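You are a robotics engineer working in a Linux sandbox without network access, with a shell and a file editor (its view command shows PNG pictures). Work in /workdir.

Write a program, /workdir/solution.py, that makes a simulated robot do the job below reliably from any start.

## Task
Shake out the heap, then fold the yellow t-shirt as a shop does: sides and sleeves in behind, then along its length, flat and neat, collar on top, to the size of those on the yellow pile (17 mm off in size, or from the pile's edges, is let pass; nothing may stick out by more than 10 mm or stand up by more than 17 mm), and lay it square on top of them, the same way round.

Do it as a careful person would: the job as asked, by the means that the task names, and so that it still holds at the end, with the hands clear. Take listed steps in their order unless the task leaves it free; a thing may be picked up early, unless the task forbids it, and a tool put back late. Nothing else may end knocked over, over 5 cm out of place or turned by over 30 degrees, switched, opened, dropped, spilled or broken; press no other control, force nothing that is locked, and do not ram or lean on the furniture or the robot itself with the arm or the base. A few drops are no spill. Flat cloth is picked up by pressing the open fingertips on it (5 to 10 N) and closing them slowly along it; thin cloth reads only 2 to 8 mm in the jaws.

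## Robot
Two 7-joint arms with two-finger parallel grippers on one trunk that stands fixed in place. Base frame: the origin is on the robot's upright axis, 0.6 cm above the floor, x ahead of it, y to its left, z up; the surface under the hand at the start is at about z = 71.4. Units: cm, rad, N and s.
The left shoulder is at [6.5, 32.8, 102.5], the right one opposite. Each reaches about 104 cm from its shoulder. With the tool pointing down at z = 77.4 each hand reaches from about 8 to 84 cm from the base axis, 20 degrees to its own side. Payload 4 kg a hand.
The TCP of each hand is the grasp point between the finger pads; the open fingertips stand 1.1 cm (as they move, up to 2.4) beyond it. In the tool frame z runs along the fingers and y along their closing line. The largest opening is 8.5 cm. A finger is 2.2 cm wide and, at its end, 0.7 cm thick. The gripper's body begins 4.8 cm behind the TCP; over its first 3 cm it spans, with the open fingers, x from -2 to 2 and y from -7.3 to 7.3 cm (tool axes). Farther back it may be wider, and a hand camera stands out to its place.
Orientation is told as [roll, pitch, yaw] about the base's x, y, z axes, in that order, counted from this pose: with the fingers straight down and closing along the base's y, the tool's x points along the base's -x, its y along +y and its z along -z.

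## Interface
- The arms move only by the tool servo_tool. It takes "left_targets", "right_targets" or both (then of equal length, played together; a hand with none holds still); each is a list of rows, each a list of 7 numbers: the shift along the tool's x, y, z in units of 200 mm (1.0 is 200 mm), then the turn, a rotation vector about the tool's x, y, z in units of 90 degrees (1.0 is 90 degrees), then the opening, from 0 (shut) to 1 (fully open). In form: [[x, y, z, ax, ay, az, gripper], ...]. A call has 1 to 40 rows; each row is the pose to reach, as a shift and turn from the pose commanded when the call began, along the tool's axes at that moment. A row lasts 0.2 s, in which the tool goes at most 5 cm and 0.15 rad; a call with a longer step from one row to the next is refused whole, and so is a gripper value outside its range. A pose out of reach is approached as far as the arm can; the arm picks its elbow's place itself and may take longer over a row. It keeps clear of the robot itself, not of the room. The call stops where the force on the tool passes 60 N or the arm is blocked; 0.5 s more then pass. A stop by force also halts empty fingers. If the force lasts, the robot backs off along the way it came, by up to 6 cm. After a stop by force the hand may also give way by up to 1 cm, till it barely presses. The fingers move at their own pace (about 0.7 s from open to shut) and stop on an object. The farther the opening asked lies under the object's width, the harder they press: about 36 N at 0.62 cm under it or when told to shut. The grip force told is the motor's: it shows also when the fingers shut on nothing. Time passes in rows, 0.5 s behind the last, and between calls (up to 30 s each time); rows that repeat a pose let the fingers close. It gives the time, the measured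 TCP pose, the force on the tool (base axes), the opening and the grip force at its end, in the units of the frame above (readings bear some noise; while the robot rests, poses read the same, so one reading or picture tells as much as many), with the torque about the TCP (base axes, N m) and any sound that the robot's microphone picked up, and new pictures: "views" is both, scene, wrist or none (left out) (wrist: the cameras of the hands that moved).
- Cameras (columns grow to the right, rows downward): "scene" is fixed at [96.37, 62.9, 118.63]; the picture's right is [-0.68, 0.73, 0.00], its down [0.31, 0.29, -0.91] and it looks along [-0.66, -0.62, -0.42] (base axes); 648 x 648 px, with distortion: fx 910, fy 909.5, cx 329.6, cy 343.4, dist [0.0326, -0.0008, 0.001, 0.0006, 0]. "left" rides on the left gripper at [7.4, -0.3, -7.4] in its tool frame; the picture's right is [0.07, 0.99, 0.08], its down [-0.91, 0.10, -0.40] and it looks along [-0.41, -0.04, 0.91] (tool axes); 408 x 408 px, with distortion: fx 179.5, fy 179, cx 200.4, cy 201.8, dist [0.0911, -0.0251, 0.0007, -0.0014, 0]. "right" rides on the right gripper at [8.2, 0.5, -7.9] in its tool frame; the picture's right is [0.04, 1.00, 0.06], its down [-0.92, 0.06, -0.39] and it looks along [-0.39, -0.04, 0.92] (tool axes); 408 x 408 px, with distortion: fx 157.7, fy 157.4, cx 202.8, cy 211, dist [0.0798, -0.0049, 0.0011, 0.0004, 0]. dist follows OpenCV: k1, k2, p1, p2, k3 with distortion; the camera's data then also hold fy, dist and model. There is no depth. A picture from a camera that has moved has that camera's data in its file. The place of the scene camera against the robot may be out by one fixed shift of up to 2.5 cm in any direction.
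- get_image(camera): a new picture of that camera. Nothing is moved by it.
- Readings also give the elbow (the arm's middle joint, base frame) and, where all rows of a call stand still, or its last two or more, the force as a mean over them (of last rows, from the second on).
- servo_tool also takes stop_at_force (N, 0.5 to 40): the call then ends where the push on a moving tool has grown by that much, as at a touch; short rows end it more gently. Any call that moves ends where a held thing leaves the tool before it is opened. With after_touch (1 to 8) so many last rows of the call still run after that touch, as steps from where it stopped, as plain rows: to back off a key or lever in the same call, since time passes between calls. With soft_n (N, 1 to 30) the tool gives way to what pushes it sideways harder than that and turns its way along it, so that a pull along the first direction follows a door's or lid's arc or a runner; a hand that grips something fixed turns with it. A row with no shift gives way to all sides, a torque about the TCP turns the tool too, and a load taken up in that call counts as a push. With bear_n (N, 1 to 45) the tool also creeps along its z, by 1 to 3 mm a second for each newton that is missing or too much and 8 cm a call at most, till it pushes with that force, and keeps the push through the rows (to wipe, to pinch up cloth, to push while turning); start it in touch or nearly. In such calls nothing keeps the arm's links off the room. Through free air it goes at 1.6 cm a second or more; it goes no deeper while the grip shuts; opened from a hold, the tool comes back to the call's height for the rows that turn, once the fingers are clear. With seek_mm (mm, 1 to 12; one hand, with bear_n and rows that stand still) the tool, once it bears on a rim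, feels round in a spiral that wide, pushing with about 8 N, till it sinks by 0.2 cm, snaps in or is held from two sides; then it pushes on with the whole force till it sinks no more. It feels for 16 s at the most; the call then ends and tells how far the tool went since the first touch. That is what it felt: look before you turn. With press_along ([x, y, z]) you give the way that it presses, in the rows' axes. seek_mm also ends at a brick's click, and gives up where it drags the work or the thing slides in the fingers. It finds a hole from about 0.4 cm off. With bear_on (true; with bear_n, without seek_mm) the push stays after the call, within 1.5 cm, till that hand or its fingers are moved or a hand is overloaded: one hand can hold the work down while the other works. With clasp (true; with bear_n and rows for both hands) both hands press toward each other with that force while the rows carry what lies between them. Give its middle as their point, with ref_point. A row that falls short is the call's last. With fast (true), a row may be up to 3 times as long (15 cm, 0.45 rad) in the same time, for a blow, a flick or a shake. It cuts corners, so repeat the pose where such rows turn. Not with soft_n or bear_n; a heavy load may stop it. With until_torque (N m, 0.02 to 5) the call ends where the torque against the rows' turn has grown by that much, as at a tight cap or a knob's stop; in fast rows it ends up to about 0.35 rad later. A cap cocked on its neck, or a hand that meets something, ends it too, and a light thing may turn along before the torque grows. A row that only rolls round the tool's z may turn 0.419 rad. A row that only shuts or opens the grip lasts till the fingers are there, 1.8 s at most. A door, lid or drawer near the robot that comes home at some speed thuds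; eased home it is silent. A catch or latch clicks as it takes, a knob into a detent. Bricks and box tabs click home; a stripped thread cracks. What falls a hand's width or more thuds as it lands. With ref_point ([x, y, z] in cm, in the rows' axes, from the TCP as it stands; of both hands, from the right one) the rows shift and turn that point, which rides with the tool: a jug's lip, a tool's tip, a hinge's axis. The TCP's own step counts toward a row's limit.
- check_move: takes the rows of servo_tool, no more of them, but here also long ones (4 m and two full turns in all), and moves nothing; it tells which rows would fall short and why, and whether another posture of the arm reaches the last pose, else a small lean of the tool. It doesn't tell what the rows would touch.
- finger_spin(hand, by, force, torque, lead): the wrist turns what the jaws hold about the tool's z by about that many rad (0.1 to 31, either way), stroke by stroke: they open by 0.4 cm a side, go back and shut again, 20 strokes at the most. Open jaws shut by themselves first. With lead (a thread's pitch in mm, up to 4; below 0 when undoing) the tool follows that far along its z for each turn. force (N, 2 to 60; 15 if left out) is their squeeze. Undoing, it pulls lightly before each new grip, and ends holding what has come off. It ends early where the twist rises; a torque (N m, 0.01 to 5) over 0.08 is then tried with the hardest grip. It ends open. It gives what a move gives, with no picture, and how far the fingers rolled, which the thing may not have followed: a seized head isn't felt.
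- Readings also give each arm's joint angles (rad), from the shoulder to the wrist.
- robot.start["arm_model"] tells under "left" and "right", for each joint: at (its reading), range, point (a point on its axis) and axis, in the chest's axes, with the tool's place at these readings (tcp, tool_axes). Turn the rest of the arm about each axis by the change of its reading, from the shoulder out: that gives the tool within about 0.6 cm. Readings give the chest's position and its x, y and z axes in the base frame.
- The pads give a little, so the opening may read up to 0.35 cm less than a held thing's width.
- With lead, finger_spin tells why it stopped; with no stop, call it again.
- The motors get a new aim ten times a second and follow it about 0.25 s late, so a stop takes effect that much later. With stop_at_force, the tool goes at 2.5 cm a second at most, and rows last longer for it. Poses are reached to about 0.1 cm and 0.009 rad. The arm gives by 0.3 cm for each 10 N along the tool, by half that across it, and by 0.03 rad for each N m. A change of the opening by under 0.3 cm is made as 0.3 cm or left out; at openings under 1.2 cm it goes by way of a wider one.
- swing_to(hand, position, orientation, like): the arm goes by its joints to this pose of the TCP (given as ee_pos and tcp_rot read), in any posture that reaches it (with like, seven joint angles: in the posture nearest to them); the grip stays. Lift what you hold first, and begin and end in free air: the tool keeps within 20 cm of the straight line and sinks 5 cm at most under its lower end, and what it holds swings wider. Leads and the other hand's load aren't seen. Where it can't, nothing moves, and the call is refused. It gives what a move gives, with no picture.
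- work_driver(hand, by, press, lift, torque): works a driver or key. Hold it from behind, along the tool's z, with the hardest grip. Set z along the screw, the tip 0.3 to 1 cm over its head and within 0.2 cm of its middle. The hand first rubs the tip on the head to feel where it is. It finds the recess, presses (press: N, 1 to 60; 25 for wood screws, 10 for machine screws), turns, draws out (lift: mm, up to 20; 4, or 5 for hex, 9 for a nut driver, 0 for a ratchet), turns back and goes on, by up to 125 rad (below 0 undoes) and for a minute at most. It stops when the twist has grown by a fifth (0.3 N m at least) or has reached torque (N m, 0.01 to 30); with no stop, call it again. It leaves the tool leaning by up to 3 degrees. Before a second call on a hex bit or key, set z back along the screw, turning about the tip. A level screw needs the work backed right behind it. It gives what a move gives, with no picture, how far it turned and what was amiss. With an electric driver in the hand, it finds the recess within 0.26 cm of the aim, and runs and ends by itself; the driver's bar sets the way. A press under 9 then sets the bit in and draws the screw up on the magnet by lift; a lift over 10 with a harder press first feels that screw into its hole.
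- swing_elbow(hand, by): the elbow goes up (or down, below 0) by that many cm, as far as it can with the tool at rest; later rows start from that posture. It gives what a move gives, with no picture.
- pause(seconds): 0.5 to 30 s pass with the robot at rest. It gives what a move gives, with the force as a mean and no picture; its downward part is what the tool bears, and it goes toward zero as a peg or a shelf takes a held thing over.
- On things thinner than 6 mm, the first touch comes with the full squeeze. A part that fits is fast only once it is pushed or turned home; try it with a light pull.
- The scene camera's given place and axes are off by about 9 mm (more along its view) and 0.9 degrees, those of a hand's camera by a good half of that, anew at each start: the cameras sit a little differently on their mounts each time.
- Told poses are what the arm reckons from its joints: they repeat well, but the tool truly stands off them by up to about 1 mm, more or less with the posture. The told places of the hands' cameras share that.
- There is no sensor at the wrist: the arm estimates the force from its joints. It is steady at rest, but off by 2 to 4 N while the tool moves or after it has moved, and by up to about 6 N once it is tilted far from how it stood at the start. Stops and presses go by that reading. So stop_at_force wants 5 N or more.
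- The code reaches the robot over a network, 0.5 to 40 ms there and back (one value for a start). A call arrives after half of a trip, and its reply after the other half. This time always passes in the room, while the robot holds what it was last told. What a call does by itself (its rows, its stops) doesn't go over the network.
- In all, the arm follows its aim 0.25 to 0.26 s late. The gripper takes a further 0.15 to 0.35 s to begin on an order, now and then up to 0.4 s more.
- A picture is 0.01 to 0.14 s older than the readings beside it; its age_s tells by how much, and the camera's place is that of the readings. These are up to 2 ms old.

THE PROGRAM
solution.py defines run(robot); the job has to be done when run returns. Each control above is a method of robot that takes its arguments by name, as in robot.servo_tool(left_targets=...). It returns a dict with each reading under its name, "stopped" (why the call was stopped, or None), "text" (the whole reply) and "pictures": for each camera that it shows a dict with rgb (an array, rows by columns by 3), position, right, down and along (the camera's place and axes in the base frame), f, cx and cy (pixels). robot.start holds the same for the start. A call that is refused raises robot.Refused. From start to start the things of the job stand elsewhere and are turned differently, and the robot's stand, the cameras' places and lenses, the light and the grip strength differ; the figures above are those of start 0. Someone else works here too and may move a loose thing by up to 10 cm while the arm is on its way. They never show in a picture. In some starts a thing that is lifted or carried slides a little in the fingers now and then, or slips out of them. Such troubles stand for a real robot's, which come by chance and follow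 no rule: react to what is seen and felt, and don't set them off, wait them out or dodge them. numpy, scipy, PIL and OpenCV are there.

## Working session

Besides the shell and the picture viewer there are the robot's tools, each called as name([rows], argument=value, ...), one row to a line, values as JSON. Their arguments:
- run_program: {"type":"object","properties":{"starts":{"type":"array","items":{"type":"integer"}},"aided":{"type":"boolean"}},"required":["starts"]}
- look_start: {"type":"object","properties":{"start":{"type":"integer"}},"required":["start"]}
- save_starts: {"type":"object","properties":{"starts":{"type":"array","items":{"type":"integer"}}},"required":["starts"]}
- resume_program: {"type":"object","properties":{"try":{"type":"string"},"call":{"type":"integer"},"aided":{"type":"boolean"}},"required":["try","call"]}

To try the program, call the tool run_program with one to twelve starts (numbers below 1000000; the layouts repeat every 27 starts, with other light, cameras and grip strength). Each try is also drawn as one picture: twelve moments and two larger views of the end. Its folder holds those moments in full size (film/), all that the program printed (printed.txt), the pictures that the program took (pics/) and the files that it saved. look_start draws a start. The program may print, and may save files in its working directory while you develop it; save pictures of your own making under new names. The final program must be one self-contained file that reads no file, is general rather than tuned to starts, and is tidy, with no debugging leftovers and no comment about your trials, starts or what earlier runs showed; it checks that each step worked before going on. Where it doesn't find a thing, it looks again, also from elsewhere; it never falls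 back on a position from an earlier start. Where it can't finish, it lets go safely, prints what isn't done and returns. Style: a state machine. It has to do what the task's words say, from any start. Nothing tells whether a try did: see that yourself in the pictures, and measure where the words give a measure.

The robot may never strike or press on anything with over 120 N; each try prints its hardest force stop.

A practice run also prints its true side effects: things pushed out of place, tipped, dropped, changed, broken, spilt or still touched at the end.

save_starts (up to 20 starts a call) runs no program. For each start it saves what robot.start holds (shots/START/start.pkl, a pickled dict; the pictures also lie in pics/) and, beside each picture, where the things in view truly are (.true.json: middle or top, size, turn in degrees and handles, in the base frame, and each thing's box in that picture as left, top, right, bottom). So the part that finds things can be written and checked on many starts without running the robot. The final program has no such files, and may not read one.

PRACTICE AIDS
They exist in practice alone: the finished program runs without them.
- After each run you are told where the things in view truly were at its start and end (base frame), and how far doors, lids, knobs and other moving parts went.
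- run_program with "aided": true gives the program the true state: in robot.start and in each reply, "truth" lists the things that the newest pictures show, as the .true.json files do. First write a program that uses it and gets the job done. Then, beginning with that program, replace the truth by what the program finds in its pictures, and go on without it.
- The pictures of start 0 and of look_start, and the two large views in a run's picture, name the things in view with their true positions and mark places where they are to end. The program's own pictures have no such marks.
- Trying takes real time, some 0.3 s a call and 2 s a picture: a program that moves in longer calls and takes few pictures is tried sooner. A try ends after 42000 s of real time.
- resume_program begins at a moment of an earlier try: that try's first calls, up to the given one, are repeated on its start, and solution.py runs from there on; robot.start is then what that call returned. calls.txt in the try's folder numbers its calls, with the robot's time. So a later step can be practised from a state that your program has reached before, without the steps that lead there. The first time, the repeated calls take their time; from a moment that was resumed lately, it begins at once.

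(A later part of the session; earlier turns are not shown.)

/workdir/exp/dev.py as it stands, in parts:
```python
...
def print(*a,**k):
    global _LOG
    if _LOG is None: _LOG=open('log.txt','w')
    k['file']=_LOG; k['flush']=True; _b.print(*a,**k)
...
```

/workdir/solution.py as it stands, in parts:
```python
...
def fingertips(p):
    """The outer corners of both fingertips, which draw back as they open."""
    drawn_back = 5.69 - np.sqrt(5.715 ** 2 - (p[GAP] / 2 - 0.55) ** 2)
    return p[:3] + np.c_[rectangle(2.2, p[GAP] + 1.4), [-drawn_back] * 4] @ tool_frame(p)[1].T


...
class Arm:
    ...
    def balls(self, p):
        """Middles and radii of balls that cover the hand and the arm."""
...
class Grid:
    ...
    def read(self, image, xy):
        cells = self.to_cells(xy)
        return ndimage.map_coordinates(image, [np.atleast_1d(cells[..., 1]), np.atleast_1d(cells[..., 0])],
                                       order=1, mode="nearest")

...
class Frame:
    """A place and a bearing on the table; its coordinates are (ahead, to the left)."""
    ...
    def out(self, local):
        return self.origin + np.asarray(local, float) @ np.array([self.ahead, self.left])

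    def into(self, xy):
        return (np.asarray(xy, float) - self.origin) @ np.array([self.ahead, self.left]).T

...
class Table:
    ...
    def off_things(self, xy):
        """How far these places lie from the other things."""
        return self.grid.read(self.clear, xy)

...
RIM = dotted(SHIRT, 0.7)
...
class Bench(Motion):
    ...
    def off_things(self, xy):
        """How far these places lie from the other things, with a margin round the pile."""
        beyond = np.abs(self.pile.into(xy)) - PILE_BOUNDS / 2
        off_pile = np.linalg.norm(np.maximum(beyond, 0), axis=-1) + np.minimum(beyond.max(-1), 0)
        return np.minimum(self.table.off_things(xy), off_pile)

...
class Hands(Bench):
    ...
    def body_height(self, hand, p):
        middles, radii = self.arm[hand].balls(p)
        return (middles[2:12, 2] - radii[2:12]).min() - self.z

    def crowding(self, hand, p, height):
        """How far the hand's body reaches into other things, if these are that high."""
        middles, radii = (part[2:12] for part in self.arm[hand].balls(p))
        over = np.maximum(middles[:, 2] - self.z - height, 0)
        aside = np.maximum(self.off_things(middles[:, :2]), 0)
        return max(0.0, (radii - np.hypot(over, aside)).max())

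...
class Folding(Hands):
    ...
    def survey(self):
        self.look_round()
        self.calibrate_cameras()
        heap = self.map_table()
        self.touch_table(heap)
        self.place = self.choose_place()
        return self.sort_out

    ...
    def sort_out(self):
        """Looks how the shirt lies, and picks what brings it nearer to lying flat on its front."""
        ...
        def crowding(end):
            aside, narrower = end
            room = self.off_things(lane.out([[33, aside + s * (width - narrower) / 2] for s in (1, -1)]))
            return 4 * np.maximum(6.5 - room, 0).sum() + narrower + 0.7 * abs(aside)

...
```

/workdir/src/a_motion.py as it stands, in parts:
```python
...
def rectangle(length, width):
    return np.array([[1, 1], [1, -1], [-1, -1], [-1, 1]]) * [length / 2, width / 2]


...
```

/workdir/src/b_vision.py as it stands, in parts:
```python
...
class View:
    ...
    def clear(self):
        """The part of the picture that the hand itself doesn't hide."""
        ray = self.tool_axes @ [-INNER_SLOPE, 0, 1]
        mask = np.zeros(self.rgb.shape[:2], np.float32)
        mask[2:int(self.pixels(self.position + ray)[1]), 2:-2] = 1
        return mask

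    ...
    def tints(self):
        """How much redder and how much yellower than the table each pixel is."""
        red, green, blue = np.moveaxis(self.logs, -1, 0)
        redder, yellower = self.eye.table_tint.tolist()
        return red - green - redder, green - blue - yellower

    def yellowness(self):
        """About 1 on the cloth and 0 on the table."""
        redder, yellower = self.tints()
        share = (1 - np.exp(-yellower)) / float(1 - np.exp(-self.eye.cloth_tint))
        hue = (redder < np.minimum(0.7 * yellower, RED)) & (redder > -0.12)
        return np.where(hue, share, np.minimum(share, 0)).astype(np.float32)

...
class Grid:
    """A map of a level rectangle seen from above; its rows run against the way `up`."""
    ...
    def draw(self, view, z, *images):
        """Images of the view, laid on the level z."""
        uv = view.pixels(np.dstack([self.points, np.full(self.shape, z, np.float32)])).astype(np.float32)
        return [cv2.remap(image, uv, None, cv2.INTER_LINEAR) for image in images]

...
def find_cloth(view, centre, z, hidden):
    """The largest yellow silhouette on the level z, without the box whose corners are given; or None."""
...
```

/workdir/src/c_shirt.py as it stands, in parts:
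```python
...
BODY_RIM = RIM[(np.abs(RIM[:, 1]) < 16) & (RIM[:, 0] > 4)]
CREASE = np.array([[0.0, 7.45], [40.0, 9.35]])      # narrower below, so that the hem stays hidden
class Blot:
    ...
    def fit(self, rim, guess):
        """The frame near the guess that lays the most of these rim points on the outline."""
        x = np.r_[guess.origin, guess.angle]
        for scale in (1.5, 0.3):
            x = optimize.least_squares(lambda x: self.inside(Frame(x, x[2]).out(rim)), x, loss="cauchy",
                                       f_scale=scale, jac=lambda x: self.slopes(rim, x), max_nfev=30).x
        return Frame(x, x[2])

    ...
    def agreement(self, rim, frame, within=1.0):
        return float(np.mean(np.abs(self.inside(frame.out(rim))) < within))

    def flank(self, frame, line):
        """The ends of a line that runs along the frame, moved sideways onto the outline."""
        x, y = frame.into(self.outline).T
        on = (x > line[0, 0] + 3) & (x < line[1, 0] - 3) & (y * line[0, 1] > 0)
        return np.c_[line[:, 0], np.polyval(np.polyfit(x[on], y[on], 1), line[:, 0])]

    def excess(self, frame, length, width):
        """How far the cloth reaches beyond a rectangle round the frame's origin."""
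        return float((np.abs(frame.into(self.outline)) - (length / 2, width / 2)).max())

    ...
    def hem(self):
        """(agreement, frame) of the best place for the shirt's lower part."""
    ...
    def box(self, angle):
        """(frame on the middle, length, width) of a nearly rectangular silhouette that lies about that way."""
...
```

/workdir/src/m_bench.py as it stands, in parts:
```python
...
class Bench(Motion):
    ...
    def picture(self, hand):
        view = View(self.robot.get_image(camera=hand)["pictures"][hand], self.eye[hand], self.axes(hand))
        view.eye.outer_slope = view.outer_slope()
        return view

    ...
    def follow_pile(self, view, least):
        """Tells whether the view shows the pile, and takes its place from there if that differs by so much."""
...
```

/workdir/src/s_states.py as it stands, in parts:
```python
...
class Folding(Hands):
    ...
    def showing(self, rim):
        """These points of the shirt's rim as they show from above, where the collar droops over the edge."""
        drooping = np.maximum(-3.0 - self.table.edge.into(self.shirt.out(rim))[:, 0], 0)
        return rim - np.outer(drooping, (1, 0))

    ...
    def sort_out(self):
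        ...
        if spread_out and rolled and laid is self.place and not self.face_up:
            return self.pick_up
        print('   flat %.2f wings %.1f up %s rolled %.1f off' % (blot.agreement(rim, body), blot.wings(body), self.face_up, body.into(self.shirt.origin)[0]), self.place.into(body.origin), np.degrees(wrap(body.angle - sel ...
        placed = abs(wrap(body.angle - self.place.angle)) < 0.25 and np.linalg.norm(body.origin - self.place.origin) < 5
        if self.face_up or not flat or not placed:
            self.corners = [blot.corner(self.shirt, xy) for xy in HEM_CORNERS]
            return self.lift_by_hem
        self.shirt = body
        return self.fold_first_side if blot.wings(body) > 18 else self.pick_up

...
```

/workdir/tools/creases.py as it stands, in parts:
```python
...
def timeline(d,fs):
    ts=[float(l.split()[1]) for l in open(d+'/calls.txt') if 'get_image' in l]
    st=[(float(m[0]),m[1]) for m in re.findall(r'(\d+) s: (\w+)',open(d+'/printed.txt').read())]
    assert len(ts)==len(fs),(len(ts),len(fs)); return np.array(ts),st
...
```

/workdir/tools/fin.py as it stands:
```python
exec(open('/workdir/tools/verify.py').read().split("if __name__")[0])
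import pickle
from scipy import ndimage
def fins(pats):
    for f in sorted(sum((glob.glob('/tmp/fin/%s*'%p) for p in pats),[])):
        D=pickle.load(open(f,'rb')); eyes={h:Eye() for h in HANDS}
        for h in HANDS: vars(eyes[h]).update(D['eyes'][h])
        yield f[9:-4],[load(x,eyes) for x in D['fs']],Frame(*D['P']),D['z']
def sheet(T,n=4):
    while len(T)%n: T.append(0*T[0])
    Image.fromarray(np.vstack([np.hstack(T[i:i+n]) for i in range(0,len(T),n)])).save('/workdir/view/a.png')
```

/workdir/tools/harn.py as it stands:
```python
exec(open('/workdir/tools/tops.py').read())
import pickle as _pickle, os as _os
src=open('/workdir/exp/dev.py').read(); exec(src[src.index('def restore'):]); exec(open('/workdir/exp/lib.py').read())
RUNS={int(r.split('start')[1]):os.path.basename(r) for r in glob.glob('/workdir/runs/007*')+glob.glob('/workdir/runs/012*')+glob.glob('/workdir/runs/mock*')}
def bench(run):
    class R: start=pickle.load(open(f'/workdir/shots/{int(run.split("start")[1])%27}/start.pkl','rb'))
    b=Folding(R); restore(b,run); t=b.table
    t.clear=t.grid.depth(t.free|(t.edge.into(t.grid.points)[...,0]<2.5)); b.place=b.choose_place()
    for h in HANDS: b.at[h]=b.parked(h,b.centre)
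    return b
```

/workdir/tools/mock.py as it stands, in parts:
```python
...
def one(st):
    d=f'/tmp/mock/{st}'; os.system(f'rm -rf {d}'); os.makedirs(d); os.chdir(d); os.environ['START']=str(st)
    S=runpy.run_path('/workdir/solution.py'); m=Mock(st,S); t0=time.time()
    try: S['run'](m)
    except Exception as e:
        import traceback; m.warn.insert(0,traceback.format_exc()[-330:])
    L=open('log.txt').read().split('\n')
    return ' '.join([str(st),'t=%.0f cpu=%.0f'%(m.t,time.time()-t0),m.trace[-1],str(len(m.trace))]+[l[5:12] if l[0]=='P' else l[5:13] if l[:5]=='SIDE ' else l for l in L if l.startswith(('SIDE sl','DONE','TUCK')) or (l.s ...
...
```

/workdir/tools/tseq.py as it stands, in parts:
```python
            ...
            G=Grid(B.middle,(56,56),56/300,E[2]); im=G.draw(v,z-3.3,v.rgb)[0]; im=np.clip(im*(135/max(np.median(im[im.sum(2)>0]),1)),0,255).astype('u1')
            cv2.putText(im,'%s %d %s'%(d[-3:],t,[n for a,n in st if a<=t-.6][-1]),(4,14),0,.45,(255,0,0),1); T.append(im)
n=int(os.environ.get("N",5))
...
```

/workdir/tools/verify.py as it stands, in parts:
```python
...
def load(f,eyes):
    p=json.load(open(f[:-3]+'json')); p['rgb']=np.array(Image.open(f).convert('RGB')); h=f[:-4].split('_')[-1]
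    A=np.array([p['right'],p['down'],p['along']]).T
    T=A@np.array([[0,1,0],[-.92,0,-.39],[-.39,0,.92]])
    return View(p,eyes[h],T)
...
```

View /workdir/view/a.png

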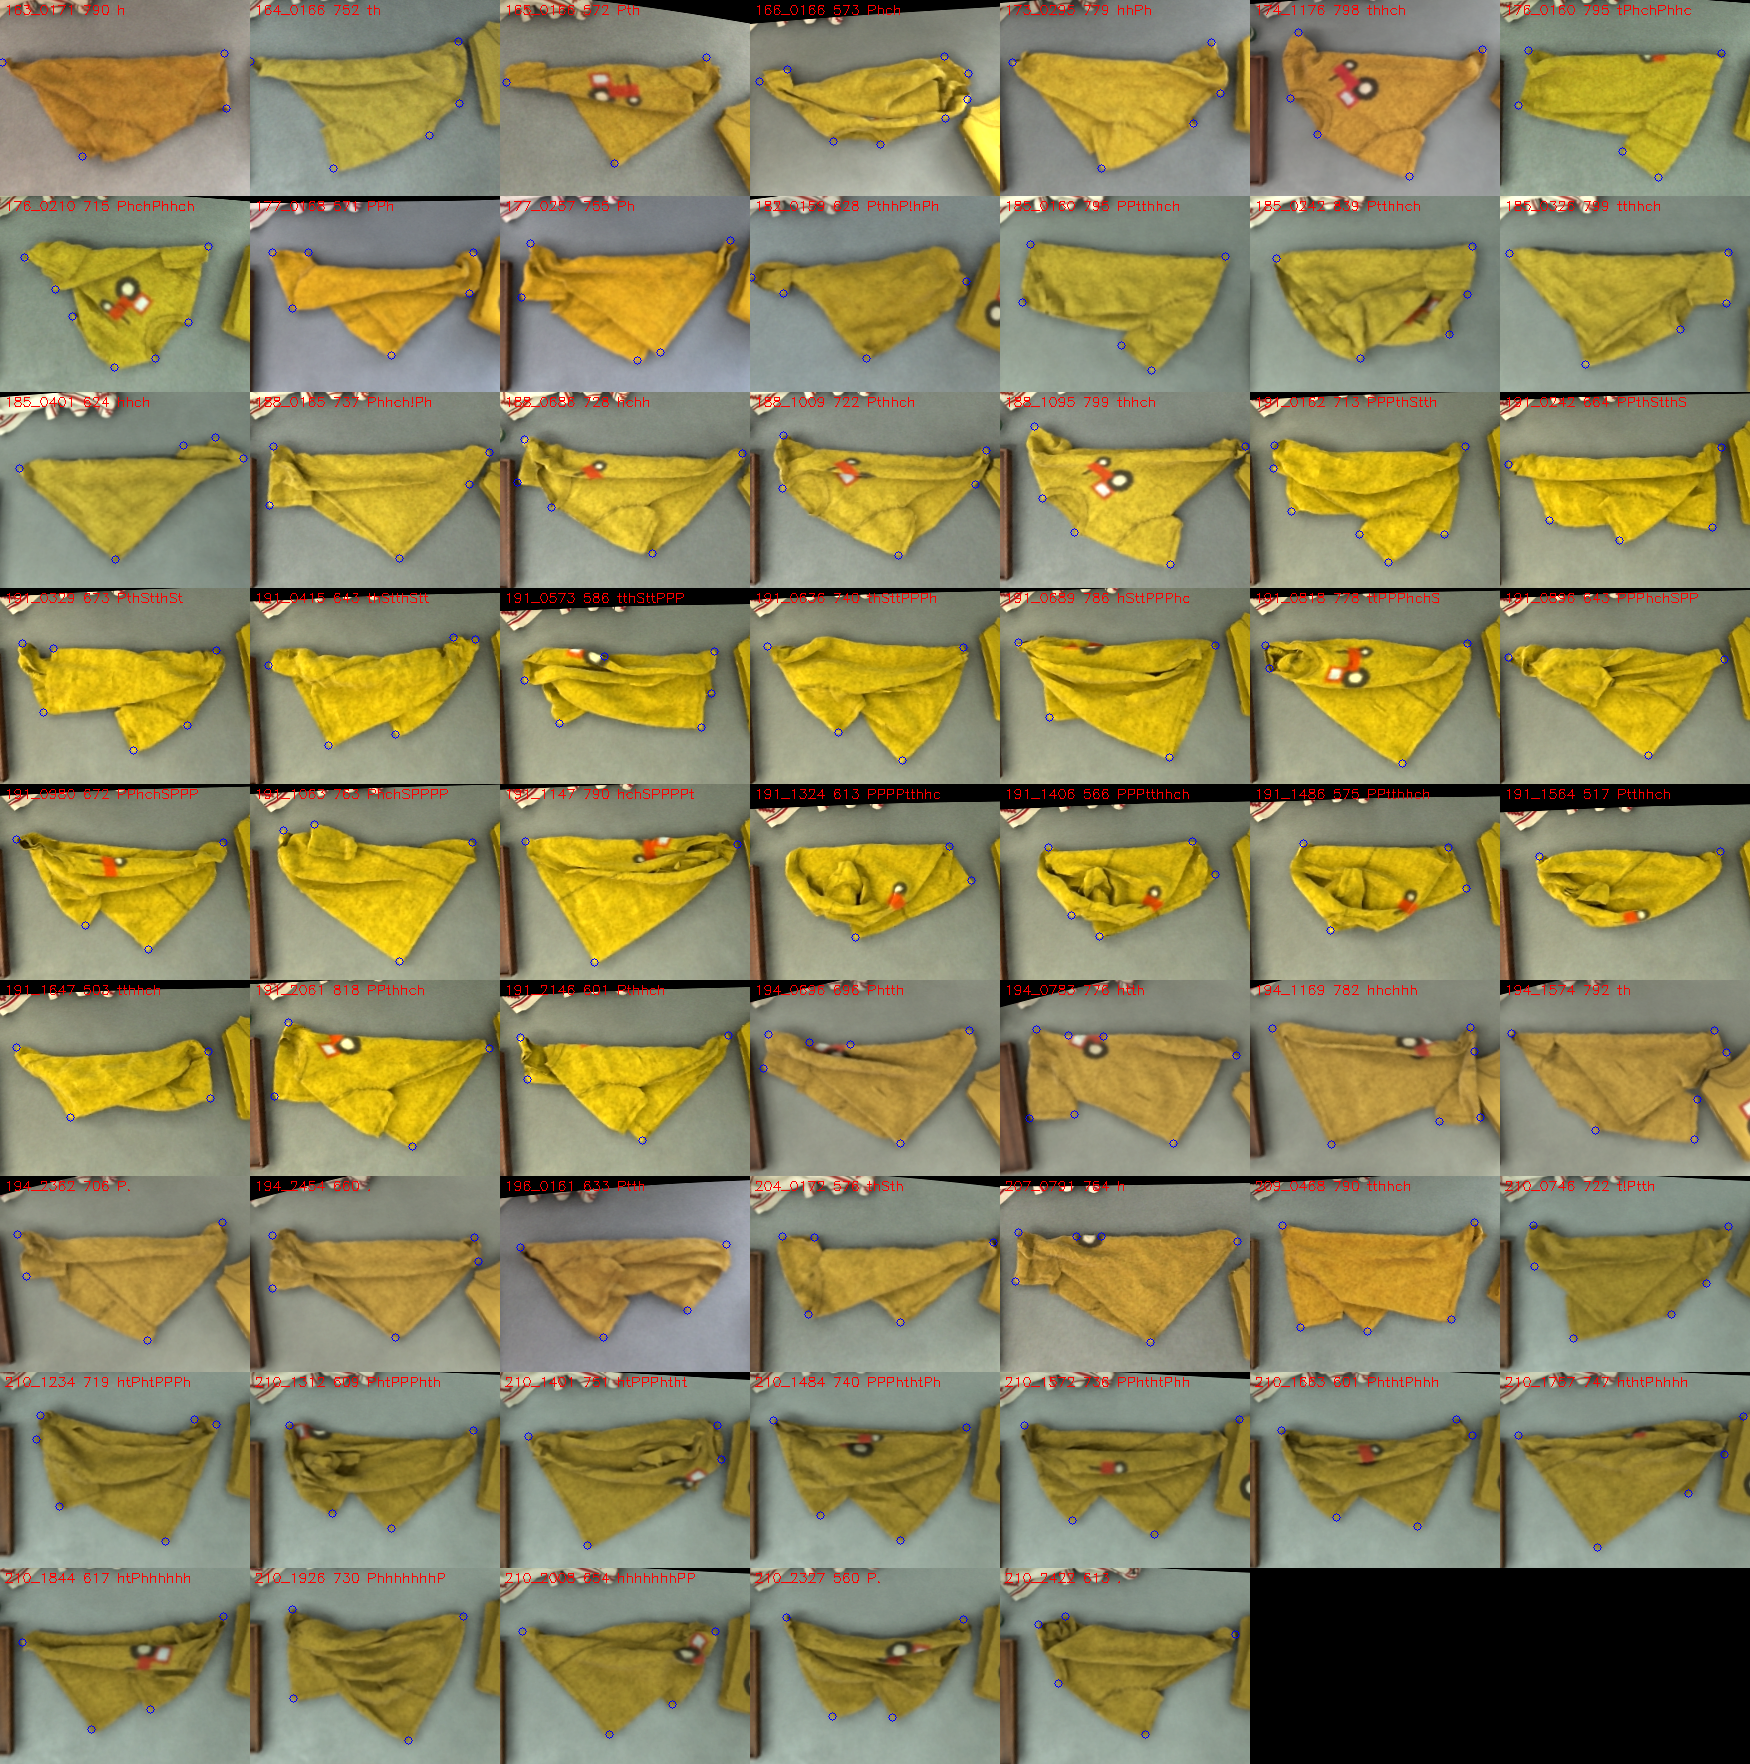

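```bash
cd /workdir && ls shots | tr '\n' ' '; grep -n -A32 "def balls" src/a_motion.py; grep -n -B1 -A14 "^BALLS\|^HAND_BALLS\|^BODY" src/a_motion.py | head -50; grep -n -A12 "^def fingertips" src/a_motion.py; grep -n -A22 "def swing" src/a_motion.py;  grep -n -A48 "    def go" src/a_motion.py
```

```text
0 1 10 11 12 13 14 15 16 17 18 19 2 20 21 22 23 24 25 26 3 4 5 6 7 8 9 166:    def balls(self, p):
167-        """Middles and radii of balls that cover the hand and the arm."""
168-        tcp, axes = tool_frame(p)
169-        finger, knuckle = 0.6 + p[GAP] / 2, 3.6 + p[GAP] / 4
170-        local = np.array([[0, finger, 0, 1.8], [0, -finger, 0, 1.8], [0, knuckle, -6, 2.4], [0, -knuckle, -6, 2.4],
171-                          [*CAMERA, 3.0], [6, 0, -16, 4.5], [-4, 0, -10, 3.5]]
172-                         + [[0, 0, z, 5.0] for z in (-11, -16, -21, -26, -31)])
173-        wrist = tcp - self.hand * axes[:, 2]
174-        span = np.linalg.norm(wrist - self.shoulder)
175-        along = (wrist - self.shoulder) / span
176-        foot = (self.upper ** 2 - self.fore ** 2 + span ** 2) / (2 * span)
177-        rise = np.sqrt(max(self.upper ** 2 - foot ** 2, 0))
178-        elbow = self.shoulder + foot * along + rise * unit(np.array([0, 0, 1]) - along[2] * along)
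179-        shares = np.linspace(0.2, 1, 5)
180-        limbs = [end + np.outer(shares, elbow - end) for end in (wrist, self.shoulder)]
181-        column = self.shoulder - np.outer([0, 7, 14, 21], [0, 0, 1])
182-        return (np.vstack([tcp + local[:, :3] @ axes.T, *limbs, column]),
183-                np.r_[local[:, 3], np.tile(5 + 0.17 * rise * shares, 2), [5.5] * 4])
184-
185-
186-def room_between(first, second):
187-    """The least distance between two sets of balls."""
188-    (a, ra), (b, rb) = first, second
189-    return float((np.linalg.norm(a[:, None] - b, axis=2) - ra[:, None] - rb).min())
190-
191-
192-class Motion:
193-    """Plays paths of poses on the two hands."""
194-
195-    def __init__(self, robot):
196-        self.robot = robot
197-        self.reading = robot.start
198-        chest = np.array(robot.start["chest position"])
91:def fingertips(p):
92-    """The outer corners of both fingertips, which draw back as they open."""
93-    drawn_back = 5.69 - np.sqrt(5.715 ** 2 - (p[GAP] / 2 - 0.55) ** 2)
94-    return p[:3] + np.c_[rectangle(2.2, p[GAP] + 1.4), [-drawn_back] * 4] @ tool_frame(p)[1].T
95-
96-
97-def set_down(p, z):
98-    """The pose moved up or down till its lowest fingertip is at the level z."""
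99-    return changed(p, z - fingertips(p)[:, 2].min())
100-
101-
102-class Arm:
103-    """What one arm reaches with its elbow up."""
287:    def swing(self, hand, p):
288-        """Goes to a pose by the joints, into the posture with the elbow up."""
289-        tcp, axes = tool_frame(p)
290-        angles = Rotation.from_matrix(axes * [-1, 1, -1]).as_euler("xyz")
291-        self.reading = self.robot.swing_to(hand=hand, position=tcp.tolist(), orientation=angles.tolist(),
292-                                           like=self.arm[hand].joints(p).tolist())
293-        self.at[hand] = changed(self.measured(hand), gap=self.at[hand][GAP])
294-
295-    def rest(self, seconds=0.5):
296-        self.note(self.robot.pause(seconds=seconds))
282:    def go(self, *stations, step=4.6, **options):
283-        if step > 5.0:
284-            return self.play(self.between(stations, step, 0.03 * step), fast=True, **options)
285-        return self.play(self.between(stations, step), **options)
286-
287-    def swing(self, hand, p):
288-        """Goes to a pose by the joints, into the posture with the elbow up."""
289-        tcp, axes = tool_frame(p)
290-        angles = Rotation.from_matrix(axes * [-1, 1, -1]).as_euler("xyz")
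291-        self.reading = self.robot.swing_to(hand=hand, position=tcp.tolist(), orientation=angles.tolist(),
292-                                           like=self.arm[hand].joints(p).tolist())
293-        self.at[hand] = changed(self.measured(hand), gap=self.at[hand][GAP])
294-
295-    def rest(self, seconds=0.5):
296-        self.note(self.robot.pause(seconds=seconds))
```

save_starts(starts=[210,194])

```text
shots/210: start.pkl, pics/000_scene.true.json, pics/000_right.true.json, pics/000_left.true.json
shots/194: start.pkl, pics/000_scene.true.json, pics/000_right.true.json, pics/000_left.true.json
```

```bash
cd /workdir && cat > tools/replay.py <<'EOF'
# survey of an unaided run replayed from its pictures; then job.see(t) sets the blot from the picture at time t
exec(open('/workdir/tools/mock.py').read().split('def one(')[0])
import glob,re
from PIL import Image
np.set_printoptions(precision=2,suppress=True,linewidth=200)
class Replay(Mock):
    def get_image(s,camera):
        f=s.fs[s.i]; s.i+=1; assert camera in f,(camera,f)
        p=json.load(open(f[:-3]+'json')); p['rgb']=np.array(Image.open(f).convert('RGB')); return dict(pictures={camera:p})
def job(d,sol='/workdir/solution.py'):
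    S=runpy.run_path(sol); n=int(d[-3:]); m=Replay(n if os.path.exists(f'/workdir/shots/{n}') else n%27,S); m.i=0
    m.fs=[f for f in sorted(glob.glob(d+'/pics/*.png'),key=lambda f:int(f.split('/')[-1].split('_')[0])) if '/000_' not in f and 'scene' not in f]
    m.ts=np.array([float(l.split()[1]) for l in open(d+'/calls.txt') if 'get_image' in l])
    J=S['Folding'](m); J.survey(); return S,m,J
EOF
cat > /tmp/r1.py <<'EOF'
exec(open('/workdir/tools/replay.py').read())
S,m,J=job('runs/031_start210'); globals().update({k:v for k,v in S.items() if k[0]!='_'})
print('place room',J.off_things(J.place.out(RIM)).min(), J.pile_z-J.z)
m.i=np.searchsorted(m.ts,747); J.shaken=True; e=J.table.edge
J.laid=Frame(e.out((33,e.into(J.place.out((22,0)))[1])),e.angle); st=J.sort_out(); print(st.__name__,J.corners)
def pinch(paths,*a,**k):
    for h,p in paths.items():
        print(h,p[0],p[1],'tips off',J.off_things(fingertips(p[0])[:,:2]),'crowd',J.crowding(h,p[0],4.6),'body',J.body_height(h,p[0]))
        M,R=J.arm[h].balls(p[0]); print(np.c_[J.pile.into(M[:12,:2]),M[:12,2]-J.z,R[:12],J.off_things(M[:12,:2])])
J.pinch=pinch; st()
EOF
python3 /tmp/r1.py; awk '$2>745 && $2<800' runs/031_start210/calls.txt | awk '{printf "%s ",$2}'
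```

```text
place room 2.1711442470550537 3.908335783706434
lift_by_tips [(array([77.1 , 16.13]), array([-0.92,  0.4 ])), (array([45.7 , 45.33]), array([ 0.91, -0.4 ]))]
left [46.34 45.04 71.49  1.15  0.03 -0.01  3.8 ] [48.07 44.28 71.49  1.15  0.03 -0.01  0.  ] tips off [12.53  9.48 11.32 14.36] crowd 0.0 body 5.79173001519834
[[-34.33  32.84   2.44   1.8   13.34]
 [-39.27  33.61   2.27   1.8   10.41]
 [-32.51  32.56   8.5    2.4   14.43]
 [-41.5   33.96   8.19   2.4    9.1 ]
 [-35.83  41.17  10.15   3.     5.16]
 [-36.42  39.24  18.34   4.5    6.64]
 [-37.76  29.33  12.35   3.5   15.01]
 [-37.17  33.28  13.34   5.    11.66]
 [-37.34  33.31  18.34   5.    11.56]
 [-37.51  33.34  23.34   5.    11.46]
 [-37.68  33.36  28.34   5.    11.36]
 [-37.85  33.39  33.33   5.    11.26]]
right [76.5  16.36 72.03  0.89  0.29  0.41  3.8 ] [75.02 17.55 72.03  0.89  0.29  0.41  0.  ] tips off [2.59 4.89 3.14 0.79] crowd 0.0 body 5.310369764372325
[[ 1.73 11.22  2.52  1.8   0.69]
 [-2.86 13.2   2.68  1.8   2.95]
 [ 2.63  7.7   7.71  2.4  -2.55]
 [-5.72 11.3   8.01  2.4   1.  ]
 [ 1.06 15.09 13.27  3.    4.66]
 [-1.01  9.78 19.51  4.5  -0.5 ]
 [-3.64  4.5   9.45  3.5  -5.75]
 [-2.36  7.24 12.24  5.   -3.01]
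 [-3.18  4.98 16.63  5.   -5.27]
 [-3.99  2.73 21.01  5.   -7.52]
 [-4.81  0.47 25.4   5.   -7.56]
 [-5.63 -1.79 29.79  5.   -6.82]]
746.5 750.1 751.1 751.1 754.3 756.8 758.3 765.3 766.4 767.1 768.4 770.0 771.9 773.0 774.7 776.0 777.5 780.2 782.1 783.0 784.4 785.5 788.6 793.4 796.0 797.6 798.6 798.7 
```

```bash
cd /workdir && cat > /tmp/r2.py <<'EOF'
exec(open('/workdir/tools/replay.py').read())
import io,contextlib
T=[]
for d in ('runs/031_start194','runs/031_start210'):
    S,m,J=job(d); globals().update({k:v for k,v in S.items() if k[0]!='_'})
    st=[(float(a),b) for a,b in re.findall(r'(\d+) s: (\w+)',open(d+'/printed.txt').read())]
    print(d,'place room',J.off_things(J.place.out(RIM)).min())
    def see(i,h):
        f=m.fs[i]; hand=f[:-4].split('_')[-1]; m.i=i; v=J.picture(hand); J.follow_pile(v,2.5)
        J.blot=find_cloth(v,J.centre,J.z+h,np.c_[np.tile(J.pile.out(rectangle(24,20)),(2,1)),[J.z]*4+[J.pile_z+3]*4]); return v,J.blot
    for k,(t,s) in enumerate(st):
        i=np.searchsorted(m.ts,t+.6)
        if s=='fold_first_side':
            v,B=see(i-1,.3); J.shirt=B.hem()[1]; rim=J.showing(BODY_RIM); J.shirt=B.fit(rim,J.shirt); a0=B.agreement(rim,J.shirt)
            rim=J.showing(RIM[(RIM[:,1]<6.5)&(RIM[:,1]>-16)]); v,B=see(i,.5); J.shirt=B.fit(rim,J.shirt)
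            print(t,'flat %.2f side %.2f'%(a0,B.agreement(rim,J.shirt)),(B.flank(J.shirt,CREASE)-CREASE)[:,1],st[k+1][1])
        if s=='stack':
            i=np.searchsorted(m.ts,st[k+1][0]+.6)-1; v,B=see(i,1.5); F,*size=B.box(J.shirt.angle)
            print(t,'packet',np.array(size),'exc %.2f fill %.3f'%(B.excess(F,*size),B.area/np.prod(size)),st[k+1][1])
            im=Grid(F.origin,(30,30),.1,F.angle).draw(v,J.z+1.5,v.rgb)[0].copy(); cv2.putText(im,'%s %d %s'%(d[-3:],t,st[k+1][1]),(4,14),0,.5,(255,255,255),1); T.append(im)
while len(T)%4: T.append(0*T[0])
Image.fromarray(np.vstack([np.hstack(T[i:i+4]) for i in range(0,len(T),4)])).save('/workdir/view/a.png')
EOF
python3 /tmp/r2.py; ls -lt /tmp/*.py | head -14; cat /tmp/x.py | head -30
```

```text
runs/031_start194 place room 0.7268688082695007
213.0 flat 0.96 side 0.84 [-0.6  -1.53] fold_second_side
299.0 packet [20.44 18.68] exc 0.71 fill 0.896 recover
481.0 flat 0.87 side 0.76 [ 0.08 -0.83] fold_second_side
555.0 packet [20.91 17.85] exc 0.75 fill 0.937 check
945.0 flat 0.84 side 0.73 [ 0.45 -1.86] fold_second_side
1025.0 packet [20.37 18.99] exc 0.82 fill 0.936 check
1392.0 flat 0.97 side 0.97 [-0.35  1.57] fold_second_side
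1475.0 packet [23.16 17.26] exc 0.36 fill 0.897 recover
1658.0 flat 0.85 side 0.68 [ 0.48 -0.23] recover
1852.0 flat 0.86 side 0.73 [-0.48 -1.1 ] fold_second_side
runs/031_start210 place room 2.1711442470550537
245.0 flat 0.96 side 0.92 [ 0.08 -0.2 ] fold_second_side
335.0 packet [22.47 17.15] exc 0.25 fill 0.897 recover
511.0 flat 0.88 side 0.85 [ 0.21 -0.46] fold_second_side
594.0 packet [20.95 18.  ] exc 0.36 fill 0.954 check
1000.0 flat 1.00 side 1.00 [ 0.03 -0.05] fold_second_side
1081.0 packet [21.37 17.26] exc 0.32 fill 0.956 check
-rw-r--r-- 1 agent agent 1614 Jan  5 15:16 /tmp/r2.py
-rw-r--r-- 1 agent agent  705 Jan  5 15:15 /tmp/r1.py
-rw-r--r-- 1 agent agent  577 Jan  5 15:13 /tmp/sp2.py
-rw-r--r-- 1 agent agent  940 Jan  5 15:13 /tmp/sp.py
-rw-r--r-- 1 agent agent 1412 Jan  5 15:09 /tmp/rl.py
-rw-r--r-- 1 agent agent  492 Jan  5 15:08 /tmp/st.py
-rw-r--r-- 1 agent agent  232 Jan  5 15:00 /tmp/w.py
-rw-r--r-- 1 agent agent 1069 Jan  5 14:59 /tmp/v.py
-rw-r--r-- 1 agent agent 1092 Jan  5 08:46 /tmp/e.py
-rw-r--r-- 1 agent agent  841 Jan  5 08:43 /tmp/f.py
-rw-r--r-- 1 agent agent  306 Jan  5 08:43 /tmp/h.py
-rw-r--r-- 1 agent agent  339 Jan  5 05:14 /tmp/g.py
-rw-r--r-- 1 agent agent 1000 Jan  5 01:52 /tmp/t.py
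-rw-r--r-- 1 agent agent  540 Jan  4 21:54 /tmp/wr.py
exec(open('/workdir/tools/harn.py').read())
b=bench(RUNS[22]); F=b.place; E=b.table.edge
for m in (np.ones(2),MIRROR):
    g=b.grip_at(F.out(HEM*m),unit(F.out((1,-1)*m)-F.origin),2.3); print(g,b.table.off_things(g.xy),b.table.off_things(F.out(HEM*m)))
    P=b.pinches('left',g,floor=.001); print(len(P),[(round(b.table.off_things(fingertips(p)[:,:2]).min(),1),round(b.crowding('left',p,4),1)) for _,p,_ in P[:5]])
print(b.table.off_things(F.out(RIM)).min())
```

View /workdir/view/a.png

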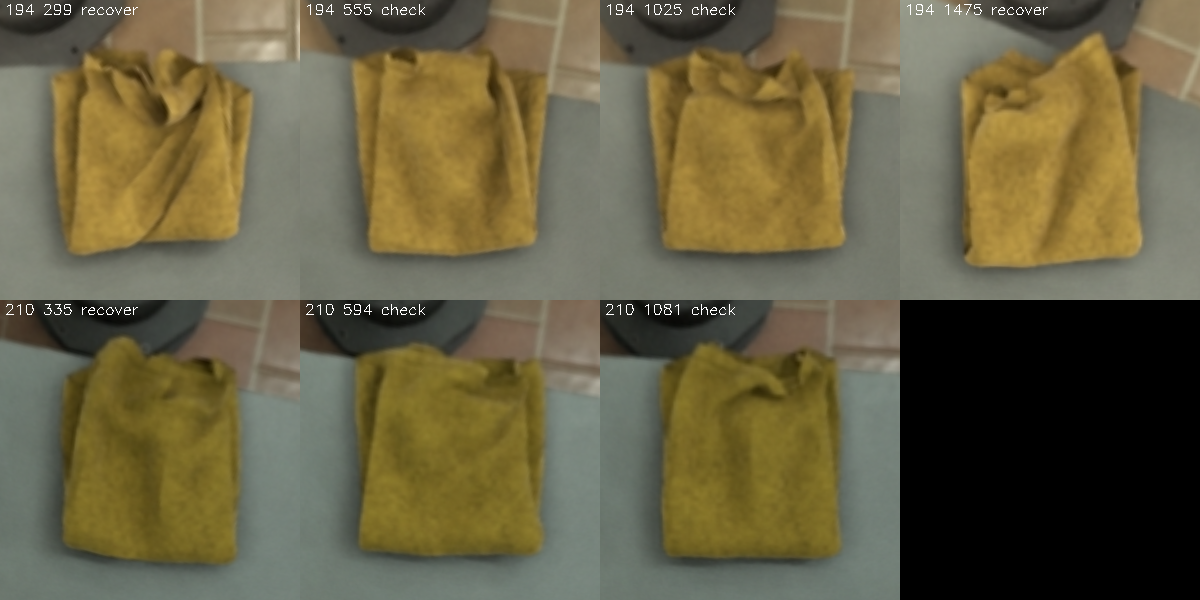

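```bash
cd /workdir && cat /tmp/f.py; python3 /tmp/f.py 2>&1 | tail -40; cat > /tmp/fl.py <<'EOF'
exec(open('/workdir/tools/fin.py').read())
L=json.load(open('/workdir/tools/layouts.json')); seen=set()
for n,V,P,z in fins(['']):
    if n[:3] in seen: continue
    seen.add(n[:3]); E=L[str(int(n[:3])%27)]['edge']; E=Frame(E,E[2]); v=V[0]; G=Grid(P.origin,(84,84),.4)
    y,r,b,c=G.draw(v,z-3.6,v.yellowness(),*v.tints(),v.clear()); off=(E.into(G.points)[...,0]<-3)&(c>.9); on=(np.abs(P.into(G.points)).max(-1)<9)&(y>.5)
    sh=(1-np.exp(-b))/(1-np.exp(-v.eye.cloth_tint))
    if off.sum()>50: print(n[:3],'floor share %.2f/%.2f ratio %.2f pass %.2f'%(*np.percentile(sh[off],[50,98]),np.median((r/b)[off&(sh>np.percentile(sh[off],70))]),(y[off]>.55).mean()),'cloth %.2f ratio %.2f tint %.2f'%(np.percentile(y[on],5),np.median((r/b)[on]),v.eye.cloth_tint))
EOF
python3 /tmp/fl.py 2>/dev/null
```

```text
exec(open('/workdir/tools/harn.py').read())
import re
T=[]; seen=set()
for f in sorted(sum((glob.glob(f'/workdir/runs/{r}*/log.txt') for r in sys.argv[1:]),[])):
    run=f.split('/')[-2]; txt=open(f).read()
    for n,res in list(zip(re.findall(r'STATE check (\d+)',txt),re.findall(r'RESULT (.*)',txt)))[:1]:
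        S=survey(run); V3=list(views(run,S,int(n)+1))[:3]; P=S['P']; z=S['pile_z']
        if len(V3)<3: continue
        B=find_cloth(V3[0],P.origin,z+2,None); t,*size=B.box(P.angle)
        r=[round(float(layers_beside(V3,B,t,z+2.8,k)),1) for k in(.12,.14,.16,.2,.3)]; print(run,r)
        im=Grid(t.origin,(26.01,24.01),.1,t.angle).draw(V3[0],z+2.8,V3[0].rgb)[0]; im=np.clip(im*(170/np.median(im[...,0])),0,255).astype('u1')
        cv2.putText(im,run[9:]+' '+' '.join(map(str,r)),(4,12),0,.45,(0,0,0),1); T.append(im)
sheet(T,6)
Traceback (most recent call last):
  File "/tmp/f.py", line 13, in <module>
    sheet(T,6)
    ~~~~~^^^^^
  File "<string>", line 10, in sheet
ValueError: max() iterable argument is empty
164 floor share 0.03/0.21 ratio 4.86 pass 0.00 cloth 0.79 ratio 0.24 tint 0.81
165 floor share 0.06/0.09 ratio 6.27 pass 0.00 cloth 0.79 ratio 0.30 tint 0.80
166 floor share 0.15/0.19 ratio 2.42 pass 0.00 cloth 0.79 ratio 0.14 tint 0.95
167 floor share 0.22/0.28 ratio 1.94 pass 0.00 cloth 0.90 ratio 0.28 tint 0.85
168 floor share 0.25/0.37 ratio 0.95 pass 0.00 cloth 0.83 ratio 0.27 tint 0.78
169 floor share 0.05/0.10 ratio 3.66 pass 0.00 cloth 0.80 ratio 0.18 tint 1.07
170 floor share 0.02/0.06 ratio 9.23 pass 0.00 cloth 0.78 ratio 0.31 tint 0.77
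171 floor share 0.27/0.32 ratio 1.25 pass 0.00 cloth 0.76 ratio 0.27 tint 1.02
172 floor share 0.08/0.13 ratio 3.20 pass 0.00 cloth 0.80 ratio 0.25 tint 1.08
174 floor share -0.03/0.14 ratio 12.50 pass 0.00 cloth 0.83 ratio 0.39 tint 0.81
175 floor share 0.03/0.05 ratio 10.59 pass 0.00 cloth 0.78 ratio 0.26 tint 0.80
176 floor share 0.27/0.30 ratio 0.97 pass 0.00 cloth 0.81 ratio 0.14 tint 1.48
177 floor share 0.35/0.39 ratio 0.88 pass 0.00 cloth 0.81 ratio 0.22 tint 1.33
178 floor share 0.46/0.54 ratio 0.91 pass 0.00 cloth 0.80 ratio 0.28 tint 0.79
180 floor share 0.28/0.32 ratio 0.58 pass 0.00 cloth 0.74 ratio 0.12 tint 1.56
181 floor share 0.27/0.30 ratio 1.83 pass 0.00 cloth 0.85 ratio 0.30 tint 0.75
182 floor share 0.05/0.10 ratio 5.52 pass 0.00 cloth 0.78 ratio 0.21 tint 1.18
183 floor share 0.04/0.08 ratio 5.22 pass 0.00 cloth 0.80 ratio 0.31 tint 1.04
184 floor share 0.28/0.33 ratio 0.84 pass 0.00 cloth 0.80 ratio 0.15 tint 1.15
185 floor share 0.29/0.37 ratio 0.88 pass 0.00 cloth 0.84 ratio 0.18 tint 1.11
186 floor share 0.15/0.18 ratio 2.53 pass 0.00 cloth 0.80 ratio 0.36 tint 0.84
187 floor share 0.21/0.27 ratio 2.20 pass 0.00 cloth 0.73 ratio 0.27 tint 0.63
188 floor share 0.29/0.36 ratio 0.76 pass 0.00 cloth 0.82 ratio 0.18 tint 0.90
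191 floor share -0.03/0.09 ratio 3.21 pass 0.00 cloth 0.78 ratio 0.11 tint 1.89
194 floor share 0.31/0.40 ratio 0.81 pass 0.00 cloth 0.87 ratio 0.34 tint 0.67
196 floor share 0.22/0.28 ratio 1.88 pass 0.00 cloth 0.79 ratio 0.24 tint 0.75
201 floor share 0.11/0.17 ratio 2.59 pass 0.00 cloth 0.79 ratio 0.27 tint 1.01
204 floor share 0.45/0.50 ratio 0.84 pass 0.00 cloth 0.79 ratio 0.31 tint 0.82
207 floor share 0.61/0.68 ratio 0.50 pass 0.78 cloth 0.79 ratio 0.23 tint 1.02
209 floor share 0.17/0.24 ratio 1.96 pass 0.00 cloth 0.81 ratio 0.31 tint 1.11
210 floor share 0.29/0.36 ratio 1.30 pass 0.00 cloth 0.82 ratio 0.27 tint 0.91
```

```bash
cd /workdir && python3 /tmp/f.py 022 023 024 025 026 027 028 2>&1 | grep -v "\[0.0, 0.0, 0.0" | tail -40
```

```text
022_start36 [0.5, 0.0, 0.0, 0.0, 0.0]
023_start54 [1.7, 1.7, 1.7, 1.7, 1.7]
023_start60 [0.5, 0.0, 0.0, 0.0, 0.0]
024_start100 [1.9, 1.7, 0.0, 0.0, 0.0]
024_start88 [1.4, 1.4, 1.4, 1.4, 1.4]
024_start89 [0.4, 0.0, 0.0, 0.0, 0.0]
024_start93 [2.1, 2.1, 2.1, 2.1, 1.7]
024_start96 [0.9, 0.0, 0.0, 0.0, 0.0]
025_start109 [1.9, 1.9, 1.8, 0.0, 0.0]
025_start113 [0.6, 0.0, 0.0, 0.0, 0.0]
025_start119 [2.2, 0.0, 0.0, 0.0, 0.0]
025_start120 [1.0, 1.0, 0.0, 0.0, 0.0]
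025_start125 [1.8, 1.8, 1.8, 1.8, 1.6]
025_start129 [2.1, 2.0, 2.0, 2.0, 0.0]
```

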